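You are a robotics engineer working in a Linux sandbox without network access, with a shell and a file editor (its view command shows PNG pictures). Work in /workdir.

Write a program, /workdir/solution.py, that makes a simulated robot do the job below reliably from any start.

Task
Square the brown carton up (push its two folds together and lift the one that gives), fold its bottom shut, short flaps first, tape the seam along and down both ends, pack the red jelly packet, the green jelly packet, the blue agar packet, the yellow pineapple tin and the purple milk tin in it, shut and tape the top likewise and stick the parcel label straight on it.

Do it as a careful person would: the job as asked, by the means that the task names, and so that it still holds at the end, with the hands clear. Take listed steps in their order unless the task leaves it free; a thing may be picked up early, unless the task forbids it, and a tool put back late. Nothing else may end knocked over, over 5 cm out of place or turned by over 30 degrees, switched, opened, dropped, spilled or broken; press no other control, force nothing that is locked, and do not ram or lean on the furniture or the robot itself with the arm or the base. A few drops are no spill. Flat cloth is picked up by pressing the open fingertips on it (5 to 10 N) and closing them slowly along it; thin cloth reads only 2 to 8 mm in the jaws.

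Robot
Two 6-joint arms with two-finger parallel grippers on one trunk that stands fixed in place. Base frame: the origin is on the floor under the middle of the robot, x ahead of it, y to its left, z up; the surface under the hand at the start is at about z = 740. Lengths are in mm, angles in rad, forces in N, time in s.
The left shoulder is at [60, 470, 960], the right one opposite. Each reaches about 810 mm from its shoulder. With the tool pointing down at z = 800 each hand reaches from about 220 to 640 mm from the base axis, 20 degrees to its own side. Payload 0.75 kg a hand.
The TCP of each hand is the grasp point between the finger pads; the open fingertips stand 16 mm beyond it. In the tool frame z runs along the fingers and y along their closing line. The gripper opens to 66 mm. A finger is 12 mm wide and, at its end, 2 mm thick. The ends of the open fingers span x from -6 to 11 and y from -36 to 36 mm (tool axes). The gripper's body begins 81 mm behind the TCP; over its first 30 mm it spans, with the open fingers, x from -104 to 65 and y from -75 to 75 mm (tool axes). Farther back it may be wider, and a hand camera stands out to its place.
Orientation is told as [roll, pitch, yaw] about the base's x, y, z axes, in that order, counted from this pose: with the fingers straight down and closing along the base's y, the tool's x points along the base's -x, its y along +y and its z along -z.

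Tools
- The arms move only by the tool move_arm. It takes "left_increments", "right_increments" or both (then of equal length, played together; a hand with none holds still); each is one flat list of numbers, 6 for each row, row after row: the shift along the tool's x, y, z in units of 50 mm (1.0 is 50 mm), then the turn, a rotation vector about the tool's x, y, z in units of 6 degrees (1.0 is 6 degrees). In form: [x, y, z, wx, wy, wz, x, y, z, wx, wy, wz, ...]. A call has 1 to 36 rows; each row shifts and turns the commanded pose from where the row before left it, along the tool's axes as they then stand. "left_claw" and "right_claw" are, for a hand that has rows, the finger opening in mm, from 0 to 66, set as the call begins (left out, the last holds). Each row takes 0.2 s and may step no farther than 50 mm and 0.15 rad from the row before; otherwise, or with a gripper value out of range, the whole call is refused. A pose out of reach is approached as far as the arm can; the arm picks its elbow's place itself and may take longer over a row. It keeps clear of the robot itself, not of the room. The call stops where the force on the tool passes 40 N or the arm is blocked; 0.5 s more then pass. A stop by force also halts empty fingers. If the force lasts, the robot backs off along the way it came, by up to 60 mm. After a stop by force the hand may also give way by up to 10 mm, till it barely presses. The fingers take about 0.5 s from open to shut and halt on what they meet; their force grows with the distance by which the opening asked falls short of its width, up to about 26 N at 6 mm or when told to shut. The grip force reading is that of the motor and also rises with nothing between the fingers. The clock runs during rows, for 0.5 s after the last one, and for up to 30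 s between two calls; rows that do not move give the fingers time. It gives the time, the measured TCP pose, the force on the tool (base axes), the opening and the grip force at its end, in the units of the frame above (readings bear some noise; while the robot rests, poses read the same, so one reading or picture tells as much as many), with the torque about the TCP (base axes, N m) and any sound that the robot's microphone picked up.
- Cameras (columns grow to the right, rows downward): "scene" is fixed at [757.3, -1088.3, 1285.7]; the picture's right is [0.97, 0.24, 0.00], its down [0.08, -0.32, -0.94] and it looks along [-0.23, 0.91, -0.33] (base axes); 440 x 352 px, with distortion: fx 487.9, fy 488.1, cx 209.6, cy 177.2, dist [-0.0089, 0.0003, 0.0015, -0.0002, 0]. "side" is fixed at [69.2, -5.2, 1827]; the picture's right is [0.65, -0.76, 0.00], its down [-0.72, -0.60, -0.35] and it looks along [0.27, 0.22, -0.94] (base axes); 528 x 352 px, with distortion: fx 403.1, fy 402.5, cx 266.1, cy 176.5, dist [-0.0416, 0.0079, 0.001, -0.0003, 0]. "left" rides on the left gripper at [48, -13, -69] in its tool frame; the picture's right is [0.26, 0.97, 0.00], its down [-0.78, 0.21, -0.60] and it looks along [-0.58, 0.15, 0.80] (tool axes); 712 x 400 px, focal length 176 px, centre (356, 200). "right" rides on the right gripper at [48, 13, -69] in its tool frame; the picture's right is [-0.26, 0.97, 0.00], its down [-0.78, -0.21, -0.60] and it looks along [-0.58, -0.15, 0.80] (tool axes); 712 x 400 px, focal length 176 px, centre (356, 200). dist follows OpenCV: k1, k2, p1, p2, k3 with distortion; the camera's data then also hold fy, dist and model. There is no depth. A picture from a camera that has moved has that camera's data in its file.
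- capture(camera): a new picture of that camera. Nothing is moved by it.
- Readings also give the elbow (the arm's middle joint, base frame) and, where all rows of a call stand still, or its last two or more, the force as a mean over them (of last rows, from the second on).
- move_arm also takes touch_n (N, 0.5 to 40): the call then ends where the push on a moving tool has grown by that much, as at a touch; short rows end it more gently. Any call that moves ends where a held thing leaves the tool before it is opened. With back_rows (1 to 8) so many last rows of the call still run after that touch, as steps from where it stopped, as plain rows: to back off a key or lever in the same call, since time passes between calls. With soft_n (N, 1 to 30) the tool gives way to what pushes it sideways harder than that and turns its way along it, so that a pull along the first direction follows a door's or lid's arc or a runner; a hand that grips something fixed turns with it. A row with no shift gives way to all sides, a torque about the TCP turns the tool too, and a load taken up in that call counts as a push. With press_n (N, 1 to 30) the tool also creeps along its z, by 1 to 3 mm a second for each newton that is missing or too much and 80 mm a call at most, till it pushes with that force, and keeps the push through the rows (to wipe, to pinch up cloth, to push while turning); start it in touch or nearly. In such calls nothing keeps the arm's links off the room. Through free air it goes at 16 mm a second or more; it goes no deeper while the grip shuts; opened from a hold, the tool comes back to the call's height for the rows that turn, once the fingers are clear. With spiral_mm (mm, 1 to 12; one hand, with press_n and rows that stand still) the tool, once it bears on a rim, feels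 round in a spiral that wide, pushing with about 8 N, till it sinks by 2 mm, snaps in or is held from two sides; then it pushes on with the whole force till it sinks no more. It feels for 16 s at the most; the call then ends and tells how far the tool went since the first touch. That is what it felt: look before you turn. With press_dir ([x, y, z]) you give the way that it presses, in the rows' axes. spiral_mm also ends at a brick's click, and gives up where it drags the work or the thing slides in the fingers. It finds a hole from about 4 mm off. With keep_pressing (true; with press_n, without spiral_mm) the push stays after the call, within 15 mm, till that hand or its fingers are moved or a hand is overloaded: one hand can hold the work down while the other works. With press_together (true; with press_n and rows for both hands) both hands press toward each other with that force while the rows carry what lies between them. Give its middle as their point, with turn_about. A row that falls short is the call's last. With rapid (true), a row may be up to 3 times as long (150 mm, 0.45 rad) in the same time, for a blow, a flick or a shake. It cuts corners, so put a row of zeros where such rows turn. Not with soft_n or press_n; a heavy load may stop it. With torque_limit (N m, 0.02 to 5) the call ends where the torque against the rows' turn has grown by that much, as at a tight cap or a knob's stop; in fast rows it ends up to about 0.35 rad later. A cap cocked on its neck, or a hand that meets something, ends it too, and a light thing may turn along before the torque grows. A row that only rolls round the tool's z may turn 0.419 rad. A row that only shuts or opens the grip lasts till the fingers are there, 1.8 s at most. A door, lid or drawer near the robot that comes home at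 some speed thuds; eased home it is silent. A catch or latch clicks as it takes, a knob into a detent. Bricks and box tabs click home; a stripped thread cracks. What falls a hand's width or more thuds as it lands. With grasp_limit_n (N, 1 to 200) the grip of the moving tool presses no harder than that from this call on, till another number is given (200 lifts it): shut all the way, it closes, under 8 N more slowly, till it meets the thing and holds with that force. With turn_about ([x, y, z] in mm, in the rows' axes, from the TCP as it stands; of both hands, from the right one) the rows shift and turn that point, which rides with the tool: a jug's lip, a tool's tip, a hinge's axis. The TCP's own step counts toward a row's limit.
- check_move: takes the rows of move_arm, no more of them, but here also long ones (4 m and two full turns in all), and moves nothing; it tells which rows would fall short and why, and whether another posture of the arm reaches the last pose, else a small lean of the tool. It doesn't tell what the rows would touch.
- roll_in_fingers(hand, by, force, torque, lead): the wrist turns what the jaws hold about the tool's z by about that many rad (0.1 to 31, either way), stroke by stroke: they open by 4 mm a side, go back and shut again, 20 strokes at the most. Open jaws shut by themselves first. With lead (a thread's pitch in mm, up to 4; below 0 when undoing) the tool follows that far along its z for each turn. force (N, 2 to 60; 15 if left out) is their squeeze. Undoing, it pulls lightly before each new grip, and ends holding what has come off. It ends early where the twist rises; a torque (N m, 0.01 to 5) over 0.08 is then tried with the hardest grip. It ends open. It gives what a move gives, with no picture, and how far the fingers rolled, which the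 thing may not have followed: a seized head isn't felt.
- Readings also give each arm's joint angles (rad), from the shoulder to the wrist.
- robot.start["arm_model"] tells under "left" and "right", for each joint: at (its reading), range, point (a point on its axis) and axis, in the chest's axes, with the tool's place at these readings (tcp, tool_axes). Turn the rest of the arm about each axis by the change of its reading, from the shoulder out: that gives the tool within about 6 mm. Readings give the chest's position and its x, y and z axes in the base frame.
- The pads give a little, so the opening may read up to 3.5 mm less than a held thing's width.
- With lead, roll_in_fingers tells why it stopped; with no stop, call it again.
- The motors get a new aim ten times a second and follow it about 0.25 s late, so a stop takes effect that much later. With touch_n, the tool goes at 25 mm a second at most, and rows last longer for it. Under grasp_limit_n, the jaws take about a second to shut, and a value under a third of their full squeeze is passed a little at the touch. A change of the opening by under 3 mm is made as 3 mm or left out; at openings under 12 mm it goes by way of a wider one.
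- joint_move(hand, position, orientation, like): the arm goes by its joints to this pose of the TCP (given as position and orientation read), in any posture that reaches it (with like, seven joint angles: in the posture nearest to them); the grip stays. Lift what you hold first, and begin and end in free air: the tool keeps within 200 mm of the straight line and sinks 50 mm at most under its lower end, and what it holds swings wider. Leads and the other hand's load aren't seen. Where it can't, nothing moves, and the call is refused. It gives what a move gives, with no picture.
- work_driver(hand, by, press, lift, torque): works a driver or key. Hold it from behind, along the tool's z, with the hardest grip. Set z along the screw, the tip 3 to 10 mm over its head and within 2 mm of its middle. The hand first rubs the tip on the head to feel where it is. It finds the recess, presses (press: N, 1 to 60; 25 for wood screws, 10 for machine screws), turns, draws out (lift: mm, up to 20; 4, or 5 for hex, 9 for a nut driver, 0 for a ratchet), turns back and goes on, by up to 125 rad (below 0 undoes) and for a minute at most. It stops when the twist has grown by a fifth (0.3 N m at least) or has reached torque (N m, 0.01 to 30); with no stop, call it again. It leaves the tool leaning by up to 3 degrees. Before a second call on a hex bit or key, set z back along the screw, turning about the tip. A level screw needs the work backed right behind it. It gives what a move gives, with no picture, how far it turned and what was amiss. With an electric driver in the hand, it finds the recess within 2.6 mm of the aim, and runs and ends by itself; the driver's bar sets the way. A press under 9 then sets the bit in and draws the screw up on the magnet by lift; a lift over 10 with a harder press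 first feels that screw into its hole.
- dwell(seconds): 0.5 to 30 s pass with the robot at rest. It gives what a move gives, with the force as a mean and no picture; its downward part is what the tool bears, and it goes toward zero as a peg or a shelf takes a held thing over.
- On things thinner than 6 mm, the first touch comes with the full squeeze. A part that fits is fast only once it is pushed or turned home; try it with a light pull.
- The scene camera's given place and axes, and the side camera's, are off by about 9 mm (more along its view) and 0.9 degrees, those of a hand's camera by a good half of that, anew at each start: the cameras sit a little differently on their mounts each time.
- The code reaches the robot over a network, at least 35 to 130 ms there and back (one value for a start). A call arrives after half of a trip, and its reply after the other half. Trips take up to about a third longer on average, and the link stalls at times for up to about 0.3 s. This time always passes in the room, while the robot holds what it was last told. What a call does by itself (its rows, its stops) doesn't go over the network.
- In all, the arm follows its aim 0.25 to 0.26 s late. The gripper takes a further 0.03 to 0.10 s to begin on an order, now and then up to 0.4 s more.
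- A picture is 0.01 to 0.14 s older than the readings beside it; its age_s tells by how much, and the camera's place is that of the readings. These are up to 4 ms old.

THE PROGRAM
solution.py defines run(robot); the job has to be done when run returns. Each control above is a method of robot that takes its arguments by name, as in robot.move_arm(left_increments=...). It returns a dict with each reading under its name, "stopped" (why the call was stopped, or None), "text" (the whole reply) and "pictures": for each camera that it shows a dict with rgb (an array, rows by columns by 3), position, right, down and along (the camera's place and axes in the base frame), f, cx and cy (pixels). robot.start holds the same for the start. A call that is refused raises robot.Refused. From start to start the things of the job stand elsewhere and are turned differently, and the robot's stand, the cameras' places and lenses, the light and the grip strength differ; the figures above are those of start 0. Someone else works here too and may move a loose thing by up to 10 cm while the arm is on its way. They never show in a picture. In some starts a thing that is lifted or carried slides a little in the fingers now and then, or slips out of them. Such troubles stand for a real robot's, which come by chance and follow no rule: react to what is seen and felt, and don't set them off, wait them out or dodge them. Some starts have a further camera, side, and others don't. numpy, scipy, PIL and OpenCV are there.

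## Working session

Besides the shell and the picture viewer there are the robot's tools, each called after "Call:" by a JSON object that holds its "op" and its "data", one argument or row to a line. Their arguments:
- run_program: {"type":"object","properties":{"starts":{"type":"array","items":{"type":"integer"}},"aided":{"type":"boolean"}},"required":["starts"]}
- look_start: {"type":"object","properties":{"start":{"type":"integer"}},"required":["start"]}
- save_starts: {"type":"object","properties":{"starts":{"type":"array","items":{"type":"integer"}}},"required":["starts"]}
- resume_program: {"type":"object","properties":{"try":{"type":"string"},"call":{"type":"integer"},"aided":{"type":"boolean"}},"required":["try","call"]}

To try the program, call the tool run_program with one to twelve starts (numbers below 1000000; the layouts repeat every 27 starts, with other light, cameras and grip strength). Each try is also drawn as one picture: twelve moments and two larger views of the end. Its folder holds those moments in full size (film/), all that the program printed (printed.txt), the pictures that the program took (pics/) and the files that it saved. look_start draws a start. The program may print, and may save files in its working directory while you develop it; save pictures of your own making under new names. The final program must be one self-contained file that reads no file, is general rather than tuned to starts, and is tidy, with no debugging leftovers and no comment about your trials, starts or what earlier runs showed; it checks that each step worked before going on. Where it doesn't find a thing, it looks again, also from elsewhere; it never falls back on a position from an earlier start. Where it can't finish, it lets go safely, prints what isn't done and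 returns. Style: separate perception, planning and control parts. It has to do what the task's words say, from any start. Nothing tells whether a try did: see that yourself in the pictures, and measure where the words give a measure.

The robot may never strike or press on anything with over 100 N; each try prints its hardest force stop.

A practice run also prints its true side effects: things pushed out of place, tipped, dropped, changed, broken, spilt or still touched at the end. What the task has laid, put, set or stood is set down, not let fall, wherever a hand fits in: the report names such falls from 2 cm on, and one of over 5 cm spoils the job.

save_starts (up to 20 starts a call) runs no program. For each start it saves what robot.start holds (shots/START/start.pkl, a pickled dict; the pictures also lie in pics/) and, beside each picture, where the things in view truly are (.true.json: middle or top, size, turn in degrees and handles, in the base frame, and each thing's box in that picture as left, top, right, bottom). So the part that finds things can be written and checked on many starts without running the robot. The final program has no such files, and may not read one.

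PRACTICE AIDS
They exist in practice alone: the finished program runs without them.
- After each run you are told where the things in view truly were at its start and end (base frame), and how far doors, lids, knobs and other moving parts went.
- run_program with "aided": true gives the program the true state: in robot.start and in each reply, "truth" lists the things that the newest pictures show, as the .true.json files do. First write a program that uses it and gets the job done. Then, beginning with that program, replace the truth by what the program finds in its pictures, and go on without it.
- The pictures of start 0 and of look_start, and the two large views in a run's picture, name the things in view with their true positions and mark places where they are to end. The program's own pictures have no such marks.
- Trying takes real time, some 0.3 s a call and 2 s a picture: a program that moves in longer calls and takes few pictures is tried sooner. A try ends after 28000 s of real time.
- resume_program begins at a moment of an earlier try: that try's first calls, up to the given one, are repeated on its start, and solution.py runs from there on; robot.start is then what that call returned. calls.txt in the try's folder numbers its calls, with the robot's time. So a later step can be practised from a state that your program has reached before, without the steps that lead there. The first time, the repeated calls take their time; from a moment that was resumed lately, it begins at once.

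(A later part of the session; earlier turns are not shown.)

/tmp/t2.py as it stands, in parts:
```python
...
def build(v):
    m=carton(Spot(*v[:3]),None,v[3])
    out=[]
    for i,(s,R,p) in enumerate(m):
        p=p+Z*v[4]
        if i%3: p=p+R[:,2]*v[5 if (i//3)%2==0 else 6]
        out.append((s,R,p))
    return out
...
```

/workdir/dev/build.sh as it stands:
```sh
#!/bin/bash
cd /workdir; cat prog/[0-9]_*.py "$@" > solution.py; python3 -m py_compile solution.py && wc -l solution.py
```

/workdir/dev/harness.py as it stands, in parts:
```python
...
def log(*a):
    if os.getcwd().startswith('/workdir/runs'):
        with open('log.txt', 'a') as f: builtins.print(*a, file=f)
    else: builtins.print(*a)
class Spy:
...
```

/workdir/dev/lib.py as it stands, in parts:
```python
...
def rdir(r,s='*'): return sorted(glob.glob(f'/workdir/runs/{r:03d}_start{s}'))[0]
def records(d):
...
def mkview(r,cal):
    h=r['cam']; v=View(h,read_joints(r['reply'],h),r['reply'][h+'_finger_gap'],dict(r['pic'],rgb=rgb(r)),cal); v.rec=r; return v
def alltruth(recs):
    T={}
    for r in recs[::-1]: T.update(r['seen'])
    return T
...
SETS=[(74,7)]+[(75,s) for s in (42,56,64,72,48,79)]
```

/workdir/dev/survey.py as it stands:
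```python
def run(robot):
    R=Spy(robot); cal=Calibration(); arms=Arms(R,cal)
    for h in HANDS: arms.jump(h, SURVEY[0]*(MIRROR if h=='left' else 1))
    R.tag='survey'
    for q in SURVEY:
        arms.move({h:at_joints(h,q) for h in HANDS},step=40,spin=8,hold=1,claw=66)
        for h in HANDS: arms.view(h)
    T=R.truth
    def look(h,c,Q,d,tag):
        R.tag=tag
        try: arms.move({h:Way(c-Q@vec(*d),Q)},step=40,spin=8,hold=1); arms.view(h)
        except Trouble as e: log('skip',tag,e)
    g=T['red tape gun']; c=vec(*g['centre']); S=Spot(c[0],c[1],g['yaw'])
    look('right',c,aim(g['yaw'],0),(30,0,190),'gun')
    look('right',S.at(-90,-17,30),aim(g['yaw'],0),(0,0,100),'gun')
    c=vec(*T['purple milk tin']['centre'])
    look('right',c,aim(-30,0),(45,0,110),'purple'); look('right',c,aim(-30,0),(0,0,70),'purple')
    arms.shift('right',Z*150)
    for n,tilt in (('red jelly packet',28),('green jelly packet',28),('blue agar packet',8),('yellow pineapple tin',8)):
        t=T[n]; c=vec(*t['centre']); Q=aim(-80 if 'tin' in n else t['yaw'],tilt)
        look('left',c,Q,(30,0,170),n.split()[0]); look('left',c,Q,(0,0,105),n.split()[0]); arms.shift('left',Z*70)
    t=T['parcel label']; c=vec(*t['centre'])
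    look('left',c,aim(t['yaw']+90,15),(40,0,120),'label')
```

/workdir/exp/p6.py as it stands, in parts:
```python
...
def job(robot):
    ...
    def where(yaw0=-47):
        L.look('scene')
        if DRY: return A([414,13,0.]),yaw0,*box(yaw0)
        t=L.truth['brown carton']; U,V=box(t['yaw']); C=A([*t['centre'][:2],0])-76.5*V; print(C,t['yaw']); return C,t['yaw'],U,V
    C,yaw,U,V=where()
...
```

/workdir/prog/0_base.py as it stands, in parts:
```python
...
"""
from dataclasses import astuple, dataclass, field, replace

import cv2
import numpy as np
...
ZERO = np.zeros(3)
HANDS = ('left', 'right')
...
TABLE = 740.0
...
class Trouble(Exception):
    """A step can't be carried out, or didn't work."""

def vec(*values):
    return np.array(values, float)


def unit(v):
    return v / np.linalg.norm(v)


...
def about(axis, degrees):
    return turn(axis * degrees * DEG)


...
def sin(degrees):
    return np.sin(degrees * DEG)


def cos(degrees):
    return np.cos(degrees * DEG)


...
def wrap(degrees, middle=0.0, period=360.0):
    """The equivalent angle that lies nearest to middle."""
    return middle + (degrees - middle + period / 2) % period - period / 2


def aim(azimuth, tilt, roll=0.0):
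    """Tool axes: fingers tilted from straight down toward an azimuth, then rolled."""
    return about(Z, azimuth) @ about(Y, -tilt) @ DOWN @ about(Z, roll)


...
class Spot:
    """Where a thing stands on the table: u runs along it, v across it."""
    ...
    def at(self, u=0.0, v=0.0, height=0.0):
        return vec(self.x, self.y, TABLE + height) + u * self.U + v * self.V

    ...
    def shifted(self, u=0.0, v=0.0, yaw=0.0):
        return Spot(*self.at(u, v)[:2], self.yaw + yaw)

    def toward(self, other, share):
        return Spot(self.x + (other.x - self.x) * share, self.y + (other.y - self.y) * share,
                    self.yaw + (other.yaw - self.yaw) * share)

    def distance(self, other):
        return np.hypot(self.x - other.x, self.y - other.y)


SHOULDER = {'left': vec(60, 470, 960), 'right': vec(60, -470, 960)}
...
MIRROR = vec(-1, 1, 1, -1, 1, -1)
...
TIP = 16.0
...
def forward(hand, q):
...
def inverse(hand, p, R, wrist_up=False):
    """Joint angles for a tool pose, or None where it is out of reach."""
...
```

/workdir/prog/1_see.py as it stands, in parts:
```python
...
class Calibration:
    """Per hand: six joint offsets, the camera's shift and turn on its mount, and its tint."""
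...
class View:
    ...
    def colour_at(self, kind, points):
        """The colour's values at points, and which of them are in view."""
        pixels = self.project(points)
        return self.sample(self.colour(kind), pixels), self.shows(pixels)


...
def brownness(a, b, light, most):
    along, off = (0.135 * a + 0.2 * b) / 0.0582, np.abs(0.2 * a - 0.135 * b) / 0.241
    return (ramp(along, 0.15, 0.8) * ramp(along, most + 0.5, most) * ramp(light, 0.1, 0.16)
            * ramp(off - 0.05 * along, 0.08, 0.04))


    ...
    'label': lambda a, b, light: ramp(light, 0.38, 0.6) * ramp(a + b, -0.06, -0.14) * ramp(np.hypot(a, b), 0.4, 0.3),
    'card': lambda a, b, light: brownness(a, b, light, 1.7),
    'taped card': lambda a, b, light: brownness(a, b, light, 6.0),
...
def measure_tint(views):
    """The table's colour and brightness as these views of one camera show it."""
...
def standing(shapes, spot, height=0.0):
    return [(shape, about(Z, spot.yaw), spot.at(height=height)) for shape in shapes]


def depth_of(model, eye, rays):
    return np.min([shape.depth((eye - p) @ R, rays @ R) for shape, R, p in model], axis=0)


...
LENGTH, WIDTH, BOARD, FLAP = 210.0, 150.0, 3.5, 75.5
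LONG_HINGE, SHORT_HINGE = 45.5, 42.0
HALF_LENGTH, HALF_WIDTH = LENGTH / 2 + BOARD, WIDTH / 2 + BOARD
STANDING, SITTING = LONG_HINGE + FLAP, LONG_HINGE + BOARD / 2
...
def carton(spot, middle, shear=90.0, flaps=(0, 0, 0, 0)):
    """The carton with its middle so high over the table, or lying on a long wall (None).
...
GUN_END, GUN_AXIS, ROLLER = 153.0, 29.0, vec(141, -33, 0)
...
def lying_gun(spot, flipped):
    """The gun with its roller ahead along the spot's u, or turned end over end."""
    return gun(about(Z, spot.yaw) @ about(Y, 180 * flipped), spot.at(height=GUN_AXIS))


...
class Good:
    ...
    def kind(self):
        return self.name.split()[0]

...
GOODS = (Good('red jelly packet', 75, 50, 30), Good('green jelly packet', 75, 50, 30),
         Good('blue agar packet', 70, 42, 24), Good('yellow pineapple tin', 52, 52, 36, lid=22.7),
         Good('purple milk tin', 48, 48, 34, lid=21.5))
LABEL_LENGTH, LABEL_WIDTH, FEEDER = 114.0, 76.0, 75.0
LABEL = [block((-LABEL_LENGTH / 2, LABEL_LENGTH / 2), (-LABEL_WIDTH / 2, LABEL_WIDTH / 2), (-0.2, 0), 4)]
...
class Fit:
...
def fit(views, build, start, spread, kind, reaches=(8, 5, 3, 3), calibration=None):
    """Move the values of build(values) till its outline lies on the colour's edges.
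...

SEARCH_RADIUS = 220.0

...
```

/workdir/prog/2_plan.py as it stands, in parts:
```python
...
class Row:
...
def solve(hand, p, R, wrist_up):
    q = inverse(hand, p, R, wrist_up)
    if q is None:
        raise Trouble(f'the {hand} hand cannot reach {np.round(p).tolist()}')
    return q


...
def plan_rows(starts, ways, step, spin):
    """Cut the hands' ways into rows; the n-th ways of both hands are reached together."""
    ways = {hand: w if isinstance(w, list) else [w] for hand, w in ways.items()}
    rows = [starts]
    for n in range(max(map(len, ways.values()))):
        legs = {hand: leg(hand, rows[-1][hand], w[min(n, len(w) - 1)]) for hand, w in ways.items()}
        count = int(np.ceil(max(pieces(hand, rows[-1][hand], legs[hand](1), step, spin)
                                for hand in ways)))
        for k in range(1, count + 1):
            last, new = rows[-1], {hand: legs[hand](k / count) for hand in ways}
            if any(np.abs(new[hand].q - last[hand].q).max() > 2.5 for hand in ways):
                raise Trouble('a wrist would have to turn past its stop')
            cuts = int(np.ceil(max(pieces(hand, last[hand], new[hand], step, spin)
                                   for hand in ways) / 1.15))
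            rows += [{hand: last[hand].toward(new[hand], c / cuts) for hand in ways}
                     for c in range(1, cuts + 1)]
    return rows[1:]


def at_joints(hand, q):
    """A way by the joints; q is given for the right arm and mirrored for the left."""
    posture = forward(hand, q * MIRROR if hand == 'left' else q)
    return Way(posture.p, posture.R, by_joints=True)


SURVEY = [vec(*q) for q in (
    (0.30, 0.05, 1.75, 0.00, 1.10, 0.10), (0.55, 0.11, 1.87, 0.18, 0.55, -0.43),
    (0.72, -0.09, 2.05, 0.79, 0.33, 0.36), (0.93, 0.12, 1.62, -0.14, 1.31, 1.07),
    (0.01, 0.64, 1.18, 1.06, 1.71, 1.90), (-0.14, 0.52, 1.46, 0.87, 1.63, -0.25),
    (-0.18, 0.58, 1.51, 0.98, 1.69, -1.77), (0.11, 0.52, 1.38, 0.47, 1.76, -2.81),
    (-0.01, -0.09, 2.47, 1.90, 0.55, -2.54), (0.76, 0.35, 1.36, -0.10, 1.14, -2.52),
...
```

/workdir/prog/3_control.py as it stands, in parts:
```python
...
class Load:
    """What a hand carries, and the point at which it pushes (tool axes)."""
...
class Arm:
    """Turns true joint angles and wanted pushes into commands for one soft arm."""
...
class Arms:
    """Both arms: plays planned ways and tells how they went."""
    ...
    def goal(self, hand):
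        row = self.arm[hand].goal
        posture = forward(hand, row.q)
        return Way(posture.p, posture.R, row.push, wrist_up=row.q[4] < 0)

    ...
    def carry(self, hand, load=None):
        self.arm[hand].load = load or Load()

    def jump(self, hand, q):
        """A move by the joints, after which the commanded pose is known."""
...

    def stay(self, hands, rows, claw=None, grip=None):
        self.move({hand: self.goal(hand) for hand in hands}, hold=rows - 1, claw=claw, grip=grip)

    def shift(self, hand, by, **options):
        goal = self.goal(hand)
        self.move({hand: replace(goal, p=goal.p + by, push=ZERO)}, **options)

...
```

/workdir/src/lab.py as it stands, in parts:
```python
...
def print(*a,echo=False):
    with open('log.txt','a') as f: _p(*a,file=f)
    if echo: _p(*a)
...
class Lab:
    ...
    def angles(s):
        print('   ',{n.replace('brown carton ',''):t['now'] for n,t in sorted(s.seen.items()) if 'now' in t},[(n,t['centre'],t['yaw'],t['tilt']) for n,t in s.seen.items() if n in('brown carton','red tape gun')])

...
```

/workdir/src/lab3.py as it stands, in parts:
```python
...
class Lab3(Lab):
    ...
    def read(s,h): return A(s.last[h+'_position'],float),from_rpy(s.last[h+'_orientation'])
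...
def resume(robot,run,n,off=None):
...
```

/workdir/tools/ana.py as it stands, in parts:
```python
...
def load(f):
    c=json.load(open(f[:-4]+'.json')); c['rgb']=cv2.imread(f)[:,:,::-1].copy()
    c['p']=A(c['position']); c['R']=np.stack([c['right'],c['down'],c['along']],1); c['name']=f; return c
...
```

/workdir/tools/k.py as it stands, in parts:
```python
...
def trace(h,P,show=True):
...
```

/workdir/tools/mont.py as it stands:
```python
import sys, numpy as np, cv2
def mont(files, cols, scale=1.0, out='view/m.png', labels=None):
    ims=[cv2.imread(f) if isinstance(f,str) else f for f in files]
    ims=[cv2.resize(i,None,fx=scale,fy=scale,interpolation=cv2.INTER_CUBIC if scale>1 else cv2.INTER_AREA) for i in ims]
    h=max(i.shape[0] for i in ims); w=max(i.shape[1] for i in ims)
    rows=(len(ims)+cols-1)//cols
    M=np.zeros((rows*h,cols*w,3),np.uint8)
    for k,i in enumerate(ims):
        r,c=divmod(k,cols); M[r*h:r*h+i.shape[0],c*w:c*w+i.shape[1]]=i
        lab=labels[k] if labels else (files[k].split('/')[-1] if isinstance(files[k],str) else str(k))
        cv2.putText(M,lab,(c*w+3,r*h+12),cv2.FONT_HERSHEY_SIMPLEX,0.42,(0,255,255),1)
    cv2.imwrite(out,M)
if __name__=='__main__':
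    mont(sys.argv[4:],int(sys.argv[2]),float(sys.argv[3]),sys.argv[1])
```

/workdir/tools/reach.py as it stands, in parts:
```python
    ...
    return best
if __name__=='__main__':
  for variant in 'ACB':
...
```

View /workdir/view/a.png

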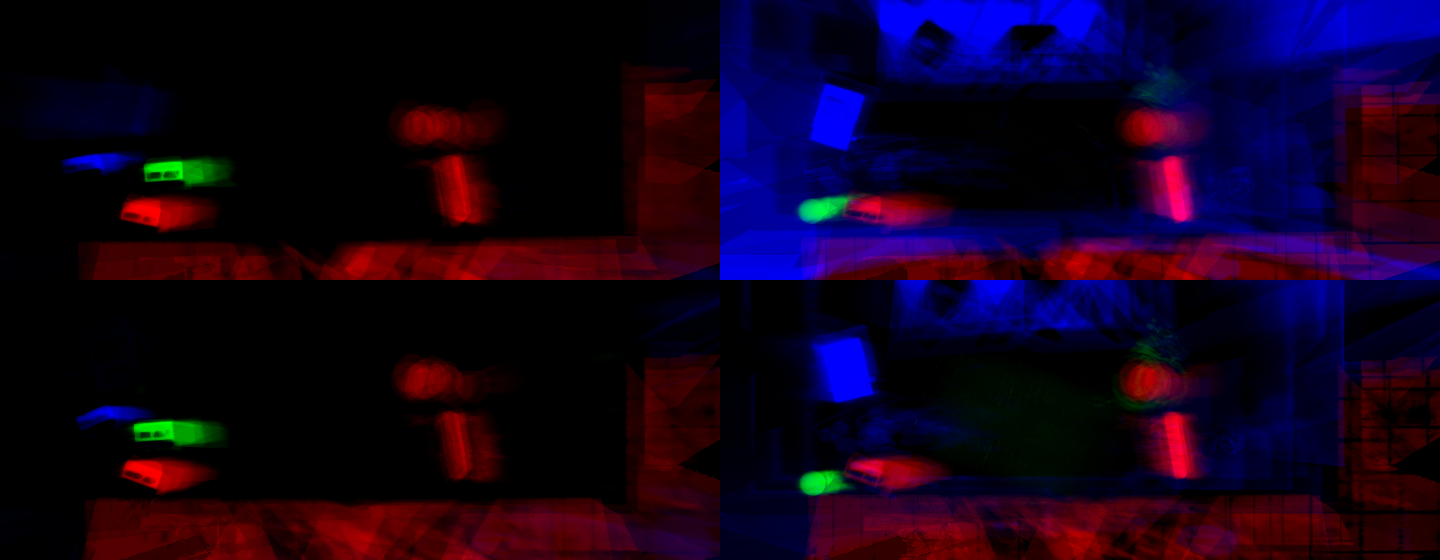

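```bash
cd /workdir && python3 - <<'E'
p='prog/1_see.py'; s=open(p).read()
s=s[:s.index("SEARCH_RADIUS = 220.0")]
s+='''CELL, SEARCH_RADIUS = 2.0, 160.0


def plan_of(views, kind, height, near=None):
    """The colour on a level plane, from -0.5 to 0.5, and 0 where no view shows it."""
    reach = SEARCH_RADIUS + 180
    xs, ys = ((200, 760), (-760, 760)) if near is None else ((c - reach, c + reach) for c in (near.x, near.y))
    x, y = np.meshgrid(np.arange(*xs, CELL), np.arange(*ys, CELL))
    points = np.stack([x, y, np.full_like(x, TABLE + height)], -1)
    total, weights = np.zeros((2, *x.shape))
    for view in views:
        value, shown = view.colour_at(kind, points)
        weight = shown * max(view.p[2] - TABLE - height, 1) ** 1.5 / np.linalg.norm(points - view.p, axis=-1) ** 2.5
        total += (value - 0.5) * weight
        weights += weight
    return points, (total / np.maximum(weights, 1e-12)).astype(np.float32)


def footprint(model):
    """A model at the origin, seen from above, as a pattern: plus inside, minus around it."""
    coloured = [piece for piece in model if piece[0].coloured]
    size = max(np.linalg.norm((shape.points @ R.T + p)[:, :2], axis=1).max() for shape, R, p in coloured)
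    steps = CELL * np.arange(-(size // CELL) - 8, size // CELL + 9)
    x, y = np.meshgrid(steps, steps)
    rays = np.c_[x.ravel(), y.ravel(), np.full(x.size, -1e5)]
    inside = (depth_of(coloured, Z * (TABLE + 1e5), rays) < np.inf).reshape(x.shape).astype(np.uint8)
    around = cv2.dilate(inside, cv2.getStructuringElement(cv2.MORPH_ELLIPSE, (15, 15))) - inside
    return (inside / inside.sum() - around / around.sum()).astype(np.float32)


def likely_spots(views, build, kind, height, near=None, yaws=range(-180, 180, 10), avoid=None):
    """Where the model's footprint fits the colour best: up to three spots, the likeliest first."""
    points, plan = plan_of(views, kind, height, near)
    pattern = footprint(build(Spot(0, 0, 0)))
    middle = (len(pattern) // 2,) * 2
    scores = np.array([cv2.filter2D(plan, -1, cv2.warpAffine(pattern, cv2.getRotationMatrix2D(middle, -yaw, 1),
                                                             pattern.shape), borderType=cv2.BORDER_CONSTANT)
                       for yaw in yaws])
    best = scores.max(0)

    def within(spot, radius):
        return np.hypot(points[..., 0] - spot.x, points[..., 1] - spot.y) < radius
    if near:
        best[~within(near, SEARCH_RADIUS)] = 0
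    if avoid:
        best[within(avoid, 170)] = 0
    spots, least = [], max(0.15, 0.6 * best.max())
    while len(spots) < 3 and best.max() > least:
        cell = np.unravel_index(best.argmax(), best.shape)
        spots.append(Spot(*points[cell][:2], yaws[scores[:, cell[0], cell[1]].argmax()]))
        best[within(spots[-1], 30)] = 0
    return spots


def best_fit(views, build, guesses, spread, kind, reaches=(12, 8, 5, 3, 3), least=0.6):
    """The best of the fits that begin at these guesses, or None where none is convincing."""
    fits = [fit(views, build, guess, spread, kind, reaches) for guess in guesses]
    fits = [f for f in fits if f.match >= least and f.count >= 20 and f.spread[:2].max() < 4]
    return max(fits, key=lambda f: f.match * f.count ** 0.2, default=None)


@dataclass(frozen=True)
class Sought:
    """A thing on the table: its model at a spot, its colour and the height of its top."""
    name: str
    build: Callable
    kind: str
    height: float
    yaws: range = range(-90, 90, 6)

    def guess(self, views, near=None, avoid=None):
        return likely_spots(views, self.build, self.kind, self.height, near, self.yaws, avoid)

    def find(self, views, near):
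        found = best_fit(views, lambda v: self.build(Spot(*v)), map(astuple, self.guess(views, near)),
                         (10, 10, 10), self.kind, (7, 5, 3, 3))
        return found and found.spot


def sought_gun(flipped):
    return Sought('tape gun', lambda spot: lying_gun(spot, flipped), 'gun', GUN_AXIS + 15)


def sought_good(good, floor=0.0):
    shapes = good.shapes()
    return Sought(good.name, lambda spot: standing(shapes, spot, floor), good.kind, floor + good.height,
                  range(1) if good.lid else range(-180, 0, 10))


SOUGHT_LABEL = Sought('label', lambda spot: standing(LABEL, spot, FEEDER), 'label', FEEDER)
SOUGHT_CARTON = Sought('carton', lambda spot: carton(spot, None, 2.0), 'card', 8, range(-180, 0, 6))


def find_good(views, good, near):
    """A packet's colour leaves out a pale stripe, which may run along either side."""
    sought = sought_good(good)
    spot = sought.find(views, near)
    if spot is None or good.lid:
        return spot
    turned = spot.shifted(v=0.29 * good.width, yaw=180)

    def paleness(s):
        stripe = np.array([s.at(u, v * good.width, good.height) for u in range(-28, 29, 4) for v in (-0.42, -0.3)])
        return sum(np.median(view.colour_at('pale', stripe)[0]) for view in views)
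    if paleness(turned) > paleness(spot):
        spot = fit(views, lambda v: sought.build(Spot(*v)), astuple(turned), (5, 5, 5), good.kind, (4, 3, 3)).spot
    return replace(spot, yaw=wrap(spot.yaw, -90, 180))


def calibrate(views, calibration):
    """Fit the arms' and the cameras' errors, and the flat carton's place, to the survey."""
    for hand in HANDS:
        calibration.tint[hand], calibration.light[hand] = measure_tint([v for v in views if v.hand == hand])
    spots = SOUGHT_CARTON.guess(views)
    if not spots:
        raise Trouble('the carton is not in sight')
    return fit(views, lambda v: SOUGHT_CARTON.build(Spot(*v)), astuple(spots[0]), (30, 30, 10),
               'card', (30, 24, 16, 10, 6, 4, 3, 3), calibration=calibration)
'''
s=s.replace("    'card': lambda","    'pale': lambda a, b, light: np.log(light + 0.05) - 3 * np.hypot(a + 0.08, b + 0.08),\n    'card': lambda")
s=s.replace("np.abs(0.2 * a","np.abs(0.2 * a")
open(p,'w').write(s)
p='prog/0_base.py'; s=open(p).read()
s=s.replace("field, replace\n","field, replace\nfrom typing import Callable\n"); open(p,'w').write(s)
E
cat > /tmp/t9.py <<'E'
exec(open('/workdir/dev/lib.py').read())
def err(f,t,dv=0,dy=0): 
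    if not f: return 'NONE'
    if isinstance(f,list): return err(f[0],t,dv,dy)+'/%d'%len(f)
    S=Spot(*t['centre'][:2],t['yaw']+dy).shifted(v=dv); return '%.0f,%.0f'%(f.x-S.x,f.y-S.y)+('' if 'tin' in t['name'] else ',%.0f'%wrap(f.yaw-S.yaw,0,180))
_bf=best_fit
def best_fit(*a,**k):
    f=_bf(*a,**k); print('(%.2f)'%f.match if f else '',end=''); return f
for run,s in SETS:
    R=records(rdir(run,s)); T=alltruth(R); cal=Calibration()
    t0=time.time(); SV=[mkview(r,cal) for r in R if r['tag']=='survey']; f=calibrate(SV,cal)
    VV=lambda tag:[mkview(r,cal) for r in R if r['tag']==tag][:1]
    near=lambda n:Spot(T[n]['centre'][0]+30,T[n]['centre'][1]+60,0)
    G=sought_gun(False).guess(SV)
    print(s,'%.2f'%f.match,'gun',err(G,T['red tape gun'],-17),*[g.kind[0]+' '+err(sought_good(g).guess(SV,avoid=G[0] if g.kind=='red' else None),T[g.name]) for g in GOODS],'L',err(SOUGHT_LABEL.guess(SV),T['parcel label'],0,90),'%.0fs'%(time.time()-t0))
    print('      ',err(sought_gun(False).find(VV('gun'),near('red tape gun')),T['red tape gun'],-17),end=' ')
    for g in GOODS: print(g.kind[0],err(find_good(VV(g.kind),g,near(g.name)),T[g.name]),end=' ')
    print('L',err(SOUGHT_LABEL.find(VV('label'),near('parcel label')),T['parcel label'],0,90),'%.0fs'%(time.time()-t0))
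E
python3 /tmp/t9.py
```

```text
7 0.98 gun 3,4,2/3 r 1,0,-1/3 g 2,3,2/3 b 1,1,-2/1 y 0,0/1 p 5,2/1 L -19,5,-87/3 12s
(0.97)       0,1,1 (0.82)r 1,-1,-0 (0.81)g 0,0,0 (0.72)b -0,-1,0 (1.00)y 0,0 (1.00)p 5,2 (0.75)L 0,1,1 14s
42 0.97 gun 3,8,2/3 r 12,0,-8/3 g 0,4,-4/2 b -1,-5,1/2 y -2,4/1 p 5,5/1 L 0,5,0/1 12s
(0.99)       1,5,1 (0.80)r -2,1,0 (0.81)g -1,2,1 (0.74)b -3,2,1 (1.00)y -3,2 (1.00)p 6,5 (0.97)L -1,4,1 14s
56 0.94 gun 1,6,2/3 r 3,1,0/2 g 4,-1,3/2 b 2,-1,-2/1 y 1,1/1 p 1,4/1 L 2,1,1/2 11s
(0.98)       -3,2,0 (0.74)r 2,-0,0 (0.82)g 2,-1,0 (0.65)b 2,-0,1 (1.00)y 2,1 (1.00)p 2,3 (0.94)L 3,0,-0 13s
64 0.97 gun 7,10,2/3 r 1,5,-3/2 g 0,4,3/3 b 0,4,-1/2 y -2,5/1 p 5,6/1 L 0,5,-2/3 12s
(0.93)       2,7,1 (0.82)r 0,2,1 (0.88)g 0,5,1 (0.60)b -1,4,1 (1.00)y -1,3 (1.00)p 6,7 (0.98)L -1,6,1 14s
72 0.94 gun 3,6,2/3 r 2,1,0/1 g 2,1,-4/2 b 3,-2,-3/1 y 1,3/1 p 1,5/1 L 1,1,-2/3 12s
(0.96)       -3,3,-0 (0.77)r 0,1,0 (0.85)g -0,1,0 (0.73)b 0,2,-0 (1.00)y 1,2 (1.00)p 2,4 (0.95)L 2,1,-0 14s
48 0.94 gun -1,4,2/3 r -5,2,-3/2 g -6,3,-3/1 b -6,-1,3/1 y -7,2/1 p 0,3/1 L -8,1,-1/3 11s
(0.96)       -5,2,1 (0.78)r -6,-1,1 (0.89)g -7,1,-0 (0.80)b -7,-0,0 (1.00)y -7,1 (1.00)p -1,2 (0.95)L -7,1,1 13s
79 0.95 gun -1,6,2/3 r -2,1,0/1 g -2,4,-1/3 b -4,2,1/1 y -4,1/1 p 1,5/1 L -4,3,1/3 11s
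(0.96)       -2,3,1 (0.78)r -4,2,1 (0.88)g -4,2,0 (0.79)b -4,1,1 (1.00)y -4,1 (1.00)p 1,3 (0.95)L -4,2,1 13s
```

```bash
cd /workdir && python3 - <<'E'
p='prog/1_see.py'; s=open(p).read()
s=s.replace("'label', FEEDER)\n","'label', FEEDER, range(-60, 60, 6))\n")
s+='''

def find_box(views, guess, middle, flaps=(0, 0, 0, 0), kind='card', least=0.6):
    """The opened carton near a guess: values are its spot, its shear and its upper flaps' angles."""
    def build(v):
        return carton(Spot(*v[:3]), middle, v[3], v[4:])

    def search(spots):
        return best_fit(views, build, [(*astuple(spot), 90, *flaps) for spot in spots],
                        (20, 20, 10, 8, *[12] * 4), kind, (24, 16, 10, 6, 4, 3), least)
    return search([guess]) or search([guess.shifted(55 * cos(a), 55 * sin(a)) for a in range(0, 360, 60)])
'''
open(p,'w').write(s)
p='prog/2_plan.py'; s=open(p).read()
s=s.replace('''

@dataclass(frozen=True)
class Way:''','''
# ---- From tool poses to rows of joint angles -------------------------------------------

@dataclass(frozen=True)
class Way:''',1)
s=s[:s.index("def at_joints")]+'''# ---- Ways that many steps share --------------------------------------------------------

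def reaching(point, R, contact=(0, 0, TIP), push=ZERO, **options):
    """The way that brings a point of the tool (the fingertips, unless told) to a point."""
    return Way(point - R @ vec(*contact), R, push, **options)


def raised(way, by):
    return replace(way, p=way.p + Z * by, push=ZERO)


def drawn_back(way, by):
    return replace(way, p=way.p - way.R[:, 2] * by, push=ZERO)


def both(steps):
    """A list of {hand: way} as {hand: list of ways}."""
    return {hand: [step[hand] for step in steps] for hand in steps[0]}


def highest(hand, way, height):
    """The way raised to a height over the table, or as near to that as the arm reaches."""
    for rise in np.arange(TABLE + height - way.p[2], 0, -10):
        if inverse(hand, way.p + Z * (rise + 20), way.R, way.wrist_up) is not None:
            return raised(way, rise)
    return raised(way, 0)


def over_the_top(hand, start, end, height):
    """Up, across by the joints and down again."""
    return [highest(hand, start, height), replace(highest(hand, end, height), by_joints=True), end]


def at_joints(hand, q):
    """A way by the joints; q is given for the right arm and mirrored for the left."""
    posture = forward(hand, q * MIRROR if hand == 'left' else q)
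    return Way(posture.p, posture.R, by_joints=True)


'''+s[s.index("SURVEY = ["):]+'''REST = vec(0.25, -0.15, 1.75, 0.0, 1.25, 0.0)
GLANCES = ((0, 0, 0), (70, 0, 50), (-70, 0, 50), (0, 80, 50), (0, -80, 50), (0, 0, 110))


def glance(point, R, ahead, number):
    """Looking at a point that lies ahead (tool axes); later glances come from other places."""
    return reaching(point, R, vec(*ahead) + GLANCES[number % len(GLANCES)])


# ---- The tape gun on the table ---------------------------------------------------------

PAD = (0, 0, 13)
GUN_WEIGHT, GUN_MIDDLE = 4.0, vec(56, 10, 37)


def gun_park(goods):
    """A place for the gun beyond whatever stands on the right."""
    return Spot(470, min(-430, min(spot.y for spot in goods) - 135), 0)


def gun_pivot(spot, u, height, pitch, contact=PAD):
    return reaching(spot.at(u, 0, height), aim(spot.yaw, pitch), contact)


def gun_grip(spot, flipped):
    return gun_pivot(spot, 90 if flipped else -90, 20, 0)


def gun_raise(spot, flipped):
    """Lift the handle's end; the gun swings in the fingers till it stands on its roller."""
    s = -1 if flipped else 1
    return [gun_pivot(spot, s * (GUN_END - 243 * cos(t) - 0.6 * t), 243 * sin(t) + 20 * cos(t), 0)
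            for t in range(15, 76, 15)]


def gun_hanging(spot, height=320):
    return gun_pivot(spot, 0, height, 0)


def gun_lay(spot, flipped):
    """Swing the hanging gun's roller out, set it down and let the handle down after it."""
    s = -1 if flipped else 1
    return [gun_pivot(spot, s * 60, 275, s * 36)] + [
        gun_pivot(spot, s * (GUN_END - 243 * cos(t) + 25 * sin(t)), 243 * sin(t) + 33 * cos(t),
                  s * 36 * (t / 70) ** 2) for t in (68, 55, 40, 25, 12, 0)]


# ---- Squaring the carton and standing it up --------------------------------------------

FINGER_EDGE = vec(-6, 0, TIP)
WORK = Spot(405, 0, -48)


def squaring_place(goods):
    """Where both arms reach the carton well and its right fold is clear of the goods."""
    return Spot(440, max([-25] + [spot.y + 335 for spot in goods if spot.y < -100]), -88)


def folds(spot, squeeze, apart=0.0, height=1.0):
    """The fingertips against the flat carton's two folds."""
    return {'left': reaching(spot.at(-LENGTH / 2 - apart, 0, height + 1), aim(spot.yaw, 15), FINGER_EDGE,
                             squeeze * spot.U),
            'right': reaching(spot.at(LENGTH / 2 + WIDTH + apart, 0, height), aim(spot.yaw + 180, 10),
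                              FINGER_EDGE, -squeeze * spot.U)}


def opened(spot, right, left, squeeze):
    """The right wall raised, and the lowest wall tipped up, by these angles."""
    crease = spot.at(LENGTH / 2)
    r = WIDTH - 18 * min(1, right / 60)
    a = crease - spot.U * (LENGTH + BOARD * sin(right)) * cos(left) + Z * (LENGTH * sin(left) + 2 + right / 9)
    b = crease + spot.U * (r * cos(right) + BOARD * sin(right)) + Z * (r * sin(right) + 1)
    push = squeeze * unit(b - a)
    return {'left': reaching(a, aim(spot.yaw, 15 + right / 4 + left / 2), FINGER_EDGE, push),
            'right': reaching(b, aim(spot.yaw + 180, 10 + min(right, 50) / 2.5), FINGER_EDGE, -push)}


def pinch(spot, middle, tumble=90.0, tilt=20.0):
    """Both hands on the short flaps; at tumble 0 these point at the robot, at 90 up."""
    lever = about(spot.U, -tumble) @ spot.V * -102
    R = aim(spot.yaw + 90, tilt)
    return {hand: Way(spot.at(-s * (LENGTH + BOARD) / 2, 0, middle) + lever, R) for hand, s in SIDES}


def tumbling(start, end):
    return both([pinch(start.toward(end, a / 90), STANDING * sin(a) + HALF_WIDTH * cos(a) + 14, a, 60 - a)
                 for a in range(0, 91, 10)])


def carrying(start, end, middle, tilt):
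    return both([pinch(start.toward(end, share), middle + 10, tilt=tilt + 8 * share)
                 for share in (0, 0.25, 0.5, 0.75, 1)])


def box_glance(spot, top, number=0):
    """Both cameras on the box, each from its own side."""
    return {hand: glance(spot.at(height=top - 40), aim(-s * 72, 32), (-20, 0, 215), number) for hand, s in SIDES}
'''
open(p,'w').write(s)
p='prog/3_control.py'; s=open(p).read()
s=s.replace('''    def stay(self''','''    def travel(self, ways, height, claw=None):
        """Go to poses by way of a height over the table."""
        self.move({hand: over_the_top(hand, self.goal(hand), way, height) for hand, way in ways.items()},
                  step=40, spin=8, hold=1, claw=claw)

    def rest(self, *hands):
        self.travel({hand: at_joints(hand, REST) for hand in hands}, 290)

    def stay(self''')
open(p,'w').write(s)
E
cat > prog/4_job.py <<'E'


# ======================================================================================
# The job
# ======================================================================================

OPEN = 66
TRIES = 3


class Job:
    """The steps, each of which looks before it acts and checks what it did."""

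    def __init__(self, robot):
        self.calibration = Calibration()
        self.arms = Arms(robot, self.calibration)
        self.carton = self.box = self.label = self.gun = self.gun_home = None
        self.goods = {}

    # ---- Looking -----------------------------------------------------------------------

    def look(self, ways, height=0):
        self.arms.travel(ways, height, claw=OPEN)
        return [self.arms.view(hand) for hand in ways]

    def search(self, name, find, glances, height=0):
        """Look from one place after another till find(views) gives something."""
        for number in range(len(GLANCES)):
            try:
                found = find(self.look(glances(number), height if number == 0 else 0))
            except Unreachable:
                continue
            if found:
                return found
        raise Trouble(f'the {name} is not to be seen')

    def close_in(self, name, find, glances, spot, height=0):
        """Follow a thing up till it is seen where it was expected."""
        for _ in range(TRIES + 1):
            found = self.search(name, lambda views: find(views, spot), lambda n: glances(spot, n), height)
            if found.distance(spot) < 20:
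                return found
            spot, height = found, 0
        raise Trouble(f'the {name} does not stay in one place')

    def survey(self):
        arms = self.arms
        for hand in HANDS:
            arms.jump(hand, SURVEY[0] * (MIRROR if hand == 'left' else 1))
        views = []
        for q in SURVEY:
            arms.move({hand: at_joints(hand, q) for hand in HANDS}, step=40, spin=8, hold=1, claw=OPEN)
            views += [arms.view(hand) for hand in HANDS]
        found = calibrate(views, self.calibration)
        if found.match < 0.75:
            raise Trouble('the flat carton is not seen clearly')
        self.carton = found.spot

        def place(sought, avoid=None):
            spots = sought.guess(views, avoid=avoid)
            if not spots:
                raise Trouble(f'the {sought.name} is not to be seen')
            return spots[0]
        self.gun = place(sought_gun(False))
        self.label = place(SOUGHT_LABEL)
        self.goods = {good: place(sought_good(good), self.gun if good.kind == 'red' else None) for good in GOODS}
        arms.rest(*HANDS)

    # ---- The tape gun on the table -----------------------------------------------------

    def see_gun(self, flipped):
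        def glances(spot, number):
            return {'right': glance(spot.at(95 if flipped else -75, 0, GUN_AXIS), aim(spot.yaw, 0), (0, 0, 90), number)}
        self.gun = self.close_in('tape gun', sought_gun(flipped).find, glances, self.gun, 200)

    def holds_gun(self):
        return 13 < self.arms.gap('right') < 24

    def grasp_gun(self, flipped, grip):
        arms = self.arms
        for _ in range(TRIES):
            self.see_gun(flipped)
            way = grip(self.gun)
            arms.move({'right': raised(way, 45)}, claw=52)
            arms.move({'right': way}, step=10)
            arms.stay(['right'], 6, claw=0, grip=200)
            if self.holds_gun():
                return
            arms.stay(['right'], 3, claw=OPEN)
        raise Trouble('the tape gun cannot be grasped')

    def release_gun(self):
        self.arms.carry('right')
        self.arms.stay(['right'], 4, claw=55)
        self.arms.shift('right', Z * 60)

    def turn_gun_over(self, flipped, target):
        """Turn the gun end over end and lay it at target."""
        arms = self.arms
        self.grasp_gun(flipped, lambda spot: gun_grip(spot, flipped))
        self.gun_home = self.gun_home or self.gun
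        arms.carry('right', Load(GUN_WEIGHT / 2))
        arms.move({'right': gun_raise(self.gun, flipped)}, step=15)
        arms.carry('right', Load(GUN_WEIGHT))
        lay = gun_lay(target, not flipped)
        arms.move({'right': [gun_hanging(self.gun), gun_hanging(target), lay[0]]}, step=20)
        arms.carry('right', Load(GUN_WEIGHT / 2))
        arms.move({'right': lay[1:]}, step=15)
        self.release_gun()
        self.gun = target
        self.see_gun(not flipped)

    def park_gun(self):
        self.turn_gun_over(False, gun_park(self.goods.values()))
        self.arms.rest('right')

    # ---- Setting the carton up ---------------------------------------------------------

    def see_lying(self, shear):
        def find(views):
            if shear < 10:
                spot = SOUGHT_CARTON.find(views, self.carton)
                return spot and (spot, shear)
            found = best_fit(views, lambda v: carton(Spot(*v[:3]), None, v[3]),
                             [(*astuple(self.carton), guess) for guess in (shear, 60, 30, 5)], (20, 20, 10, 15),
                             'card', (24, 16, 10, 6, 4, 3))
            return found and (found.spot, found.values[3])
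        middle = self.carton.shifted(u=WIDTH / 2 * cos(shear))
        self.carton, shear = self.search('carton', find, lambda n: box_glance(middle, 40 + WIDTH * sin(shear) * 0.8, n), 260)
        return shear

    def square(self):
        arms = self.arms
        self.see_lying(2)
        place = squaring_place(self.goods.values())
        for hand in HANDS:
            arms.carry(hand, Load(contact=FINGER_EDGE))
        arms.travel(folds(self.carton, 0, 16, 40), 160, claw=56)
        arms.move(folds(self.carton, 0, 16), step=8)
        arms.move(folds(self.carton, 2.5), step=5)
        arms.move(both([folds(self.carton.toward(place, share), 2.5) for share in (0.25, 0.5, 0.75, 1)]), step=10)
        self.carton = place
        for right, squeeze in ((0, 6), (6, 8), (12, 8), (20, 7), (35, 6), (50, 5), (70, 5), (90, 5)):
            arms.move(opened(place, right, 0, squeeze), step=6)
        for left in (10, 20, 30, 40, 50):
            arms.move(opened(place, 90, left, 6), step=8)
        arms.move(both([opened(place, 90, left, squeeze) for left, squeeze in ((30, 4), (15, 3), (0, 1))]), step=8)
        arms.move({hand: replace(way, p=way.p - s * 30 * place.U + Z * 15)
                   for hand, s in SIDES for way in [opened(place, 90, 0, 0)[hand]]}, step=8)
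        for hand in HANDS:
            arms.carry(hand)
        self.shear = self.see_lying(85)

    def stand_up(self):
        arms = self.arms
        tube = self.carton.shifted(u=WIDTH / 2 * cos(self.shear))
        grips = pinch(tube, HALF_WIDTH, 0, 60)
        arms.travel({hand: raised(drawn_back(way, 15), 140) for hand, way in pinch(tube.shifted(v=-50), HALF_WIDTH, 0, 30).items()}, 260, claw=40)
        arms.move({hand: [drawn_back(pinch(tube, HALF_WIDTH, 0, 55)[hand], 45), drawn_back(way, 25)]
                   for hand, way in grips.items()})
        arms.move(grips, step=10)
        arms.stay(HANDS, 7, claw=0, grip=12)
        first = replace(WORK, x=WORK.x - 10, yaw=-85)
        arms.move(tumbling(tube, first), step=15)
        arms.move(pinch(first, STANDING - 2, tilt=-30), step=5)
        arms.stay(HANDS, 4, claw=20)
        arms.move(pinch(first, STANDING, tilt=20))
        arms.stay(HANDS, 7, claw=0)
        arms.move(carrying(first, WORK, STANDING, 20), step=10)
        arms.move(pinch(WORK, STANDING - 2, tilt=28), step=5)
        arms.stay(HANDS, 4, claw=30)
        arms.move(pinch(WORK, STANDING + 45, tilt=28))
        self.box = WORK
        self.see_box(STANDING, (0, 0, 0, 0))

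    def see_box(self, middle, flaps, kind='card'):
        top = middle + LONG_HINGE + FLAP * cos(min(np.abs(flaps)))
        found = self.search('box', lambda views: find_box(views, self.box, middle, flaps, kind),
                            lambda n: box_glance(self.box, top, n), top + 45)
        self.box = found.spot
        return found.values[4:]
E
python3 - <<'E'
p='/workdir/prog/0_base.py'; s=open(p).read()
s=s.replace('''def vec(''','''class Unreachable(Trouble):
    """A planned move lies beyond an arm's reach."""


def vec(''',1); open(p,'w').write(s)
p='/workdir/prog/2_plan.py'; s=open(p).read()
s=s.replace("raise Trouble(f'the {hand} hand cannot","raise Unreachable(f'the {hand} hand cannot").replace("raise Trouble('a wrist","raise Unreachable('a wrist"); open(p,'w').write(s)
E
cat >> dev/harness.py <<'E'
def fmt(x):
    if isinstance(x, Spot): return '(%.0f,%.0f,%.0f)' % astuple(x)
    if isinstance(x, Fit): return f'{np.round(x.values).astype(int)} m{x.match:.2f} n{x.count} s{x.spread[:3].max():.1f}'
    return str(x)
_bf = best_fit
def best_fit(views, build, guesses, spread, kind, *a, **k):
    f = _bf(views, build, guesses, spread, kind, *a, **k); log('   fit', kind, fmt(f)); return f
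WATCH = None
def carton_truth(T):
    t = T.get('brown carton')
    if not t: return ''
    g = lambda n: '%.0f' % T[n]['now'] if n in T else '?'
    return f"{t['centre']} y{t['yaw']:.0f} t{t['tilt']} sh {g('brown carton right wall')} " + ' '.join(e[0] + ':' + ','.join(g(f'brown carton {w} {e} flap') for w in ('front', 'right', 'back', 'left')) for e in ('bottom', 'top'))
def peek(R, cam='scene'):
    R.capture(camera=cam); T = R.seen
    log('      T', carton_truth(T), *[f"{n}{t['centre']} y{t['yaw']} t{t['tilt']}" for n, t in T.items() if WATCH and any(w in n for w in WATCH) and 'centre' in t and 'yaw' in t])
PEEK = set()
_mv = Arms.move
def _peeking(s, *a, **k):
    try: _mv(s, *a, **k)
    finally:
        if s.robot.tag in PEEK: peek(s.robot)
Arms.move = _peeking
def develop(robot, stages, resume=None):
    R = Spy(robot); job = Job(R)
    if resume:
        state = pickle.load(open(glob.glob(f'/workdir/runs/{resume[0]:03d}_start{resume[1]}/after_{resume[2]}.pkl')[0], 'rb'))
        R.n = state['n']; job.calibration.__dict__.update(state['cal'])
        for k, v in state['job'].items(): setattr(job, k, thaw(v))
        for h in HANDS:
            a = job.arms.arm[h]; a.command, q, push, a.drag, load = state['arm'][h]; a.goal = Row(q, push); a.load = Load(*load)
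    for name in stages:
        R.tag = name
        try: getattr(job, name)()
        except Trouble as e:
            log('TROUBLE', name, repr(e)); print('TROUBLE', name, repr(e)); peek(R); return job
        log('DONE', name, R.n, carton_truth(R.truth))
        pickle.dump(dict(n=R.n, cal=job.calibration.__dict__, job={k: freeze(v) for k, v in job.__dict__.items() if k not in ('arms', 'calibration')},
                         arm={h: (a.command, a.goal.q, a.goal.push, a.drag, astuple(a.load)) for h, a in job.arms.arm.items()}), open(f'after_{name}.pkl', 'wb'))
    return job
def freeze(v):
    if isinstance(v, (Spot, Good)): return (type(v).__name__, astuple(v))
    if isinstance(v, dict): return ('dict', [(freeze(a), freeze(b)) for a, b in v.items()])
    return ('raw', v)
def thaw(v):
    return v[1] if v[0] == 'raw' else {thaw(a): thaw(b) for a, b in v[1]} if v[0] == 'dict' else globals()[v[0]](*v[1])
E
cat > dev/go.sh <<'E'
#!/bin/bash
# go.sh "stage stage" "peek stages" [run start stage]
cd /workdir; R=None; [ -n "$3" ] && R="($3,$4,'$5')"
cat > /tmp/go.py <<P
PEEK = set('$2'.split()); WATCH = '$WATCH'.split()
def run(robot): develop(robot, '$1'.split(), $R)
P
dev/build.sh dev/harness.py /tmp/go.py
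[ -n "$3" ] && grep "DONE $5" runs/$(printf %03d $3)_start$4/log.txt | cut -c1-40; true
E
chmod +x dev/go.sh
cat > dev/dry.py <<'E'
"""Plays the job on a perfect robot with nominal perception, for reach and clearance."""
exec(open('/workdir/dev/lib.py').read())
def layout(s):
    T={}
    for f in glob.glob(f'/workdir/shots/{s}/pics/*.true.json'):
        d=json.load(open(f)); d=d if isinstance(d,list) else d.get('things',d)
        for t in d: T[t['name']]=t
    S=lambda t,dy=0:Spot(*t['centre'][:2],t['yaw']+dy)
    tin=S(T['purple milk tin']); y0=min(range(-365,-160,50),key=lambda y:abs(y-130-tin.y))
    return dict(goods={g:replace(S(T[g.name]),yaw=0) if g.lid else S(T[g.name]) for g in GOODS},label=S(T['parcel label'],90),
        gun=Spot(510 if tin.x>415 else 460,y0,10).shifted(v=-17),carton=S(T['brown carton']) if 'brown carton' in T else Spot(460,y0+335,-90))
class DryArms(Arms):
    def __init__(s,cal):
        s.arm={h:Arm(h,cal) for h in HANDS}; s.trace=[]; s.tag=''; s.sounds=[]; s.claw=dict.fromkeys(HANDS,66); s.calls=0
        for h in HANDS: s.arm[h].goal=Row(REST*(MIRROR if h=='left' else 1),ZERO)
    def pose(s,h): return forward(h,s.arm[h].goal.q)
    def gap(s,h): return s.claw[h]
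    def view(s,h): s.calls+=1
    def wait(s,t): pass
    def move(s,ways,step=25.,spin=6.,hold=0,claw=None,grip=None):
        if claw is not None: s.claw.update(claw if isinstance(claw,dict) else dict.fromkeys(ways,claw))
        s.calls+=1
        for row in plan_rows({h:s.arm[h].goal for h in ways},ways,step,spin):
            for h in ways: s.arm[h].goal=row[h]
            s.trace.append((s.tag,s.calls,{h:s.arm[h].goal.q for h in HANDS},dict(s.claw)))
exec(open('/workdir/dev/dryjob.py').read())
def hull(g):
    f=[(x,y*(g/2+t),z) for x in(-6,6) for y in(-1,1) for z,t in((16,2),(0,8),(-20,20),(-40,28))]
    return np.array(f+[(x,y,z) for x in(-30,0,30) for y in(-75,0,75) for z in(-81,-110)]+[(-104,y,z) for y in(-30,30) for z in(-85,-130)]+[(65,y,z) for y in(-30,30) for z in(-62,-110)]+[(x,y,z) for x in(-35,35) for y in(-35,35) for z in(-160,-220)],float)
def clear(job,L):
    out={}
    for tag,n,q,claw in job.arms.trace:
        P={h:forward(h,q[h]) for h in HANDS}; H={h:hull(claw[h])@P[h].R.T+P[h].p for h in HANDS}
        def note(k,v):
            if v<out.get((tag,k),(1e9,))[0]: out[tag,k]=(v,n)
        note('hands',np.linalg.norm(H['left'][:,None]-H['right'],axis=2).min()-10)
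        for h in HANDS:
            note(h[0]+' reach',590-np.linalg.norm(P[h].pivots[3]-SHOULDER[h]))
            def boxd(S,half,top): d=np.abs((H[h]-S.at())@about(Z,S.yaw)-[0,0,top/2])-[*half,top/2]; return (np.linalg.norm(np.maximum(d,0),axis=1)+np.minimum(d.max(1),0)).min()
            if 'label' not in tag: note(h[0]+' feeder',boxd(L['label'].shifted(u=12),(72,60),76))
            if tag in BEFORE:
                for g,S in L['goods'].items(): note(h[0]+' '+g.kind,boxd(S,(g.length/2,g.width/2),g.height))
            note(h[0]+' leaflet',(668+(H[h][:,2]-740)*.36-H[h][:,0])[H[h][:,2]<1015].min(initial=999))
            note(h[0]+' platform',boxd(Spot(100,0,0),(100,600),120))
    return out
if __name__=='__main__':
    worst={}
    for s in range(27):
        L=layout(s); job=DryJob(L)
        for name in sys.argv[1].split():
            job.arms.tag=name
            try: getattr(job,name)()
            except Trouble as e:
                import traceback; fr=[f for f in traceback.extract_tb(e.__traceback__) if '4_job' in f.filename]
                print(s,name,e,[f.lineno for f in fr]); break
        for k,(v,n) in clear(job,L).items():
            if v<worst.get(k,(1e9,))[0]: worst[k]=(v,s,n)
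    for k,v in worst.items():
        if v[0]<15: print(k,'%.0f layout %d call %d'%v)
    print('calls',job.arms.calls,'rows',len(job.arms.trace))
E
cat > dev/dryjob.py <<'E'
BEFORE='park_gun square stand_up fold_bottom tape_bottom turn_box splay'.split()
def find_box(views,guess,middle,flaps=(0,0,0,0),*a,**k): return Fit(np.r_[astuple(guess),90,flaps],ZERO,1,99)
Sought.find=lambda s,views,near:near
def best_fit(views,build,guesses,*a,**k): return Fit(np.array(list(guesses)[0],float),ZERO,1,99)
class DryJob(Job):
    def __init__(s,L):
        globals()['Arms']=lambda r,c:DryArms(c); Job.__init__(s,None); s.__dict__.update(L); s.goods=dict(s.goods)
    def holds_gun(s): return True
    def look(s,ways,height=0):
        try: return Job.look(s,ways,height)
        except Unreachable as e: print('   look:',s.arms.tag,e); raise
E
python3 dev/dry.py "park_gun square stand_up" 2>&1 | tail -30
```

```text
5 stand_up the right hand cannot reach [404.0, -106.0, 977.0] [164]
6 stand_up the right hand cannot reach [404.0, -106.0, 977.0] [164]
7 stand_up the right hand cannot reach [404.0, -106.0, 977.0] [164]
8 stand_up the right hand cannot reach [404.0, -106.0, 977.0] [164]
9 stand_up the right hand cannot reach [404.0, -106.0, 977.0] [164]
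10 stand_up the right hand cannot reach [404.0, -106.0, 977.0] [164]
11 stand_up the right hand cannot reach [404.0, -106.0, 977.0] [164]
12 stand_up the right hand cannot reach [404.0, -106.0, 977.0] [164]
13 stand_up the right hand cannot reach [404.0, -106.0, 977.0] [164]
14 park_gun the right hand cannot reach [557.0, -224.0, 993.0] [114, 103]
15 stand_up the right hand cannot reach [404.0, -106.0, 977.0] [164]
16 stand_up the right hand cannot reach [404.0, -106.0, 977.0] [164]
17 stand_up the right hand cannot reach [404.0, -106.0, 977.0] [164]
18 park_gun the right hand cannot reach [557.0, -174.0, 993.0] [114, 103]
19 stand_up the right hand cannot reach [404.0, -106.0, 977.0] [164]
20 stand_up the right hand cannot reach [404.0, -106.0, 977.0] [164]
21 stand_up the right hand cannot reach [404.0, -106.0, 977.0] [164]
22 stand_up the right hand cannot reach [404.0, -106.0, 977.0] [164]
23 stand_up the right hand cannot reach [404.0, -106.0, 977.0] [164]
24 stand_up the right hand cannot reach [404.0, -106.0, 977.0] [164]
25 stand_up the right hand cannot reach [404.0, -106.0, 977.0] [164]
26 stand_up the right hand cannot reach [404.0, -106.0, 977.0] [164]
('park_gun', 'r reach') -2 layout 4 call 13
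('square', 'l feeder') -17 layout 26 call 18
('square', 'l green') 1 layout 10 call 28
('square', 'r reach') -5 layout 2 call 17
('square', 'r platform') -1 layout 15 call 18
('stand_up', 'l platform') -16 layout 13 call 40
('stand_up', 'r platform') -8 layout 1 call 40
calls 43 rows 281
```

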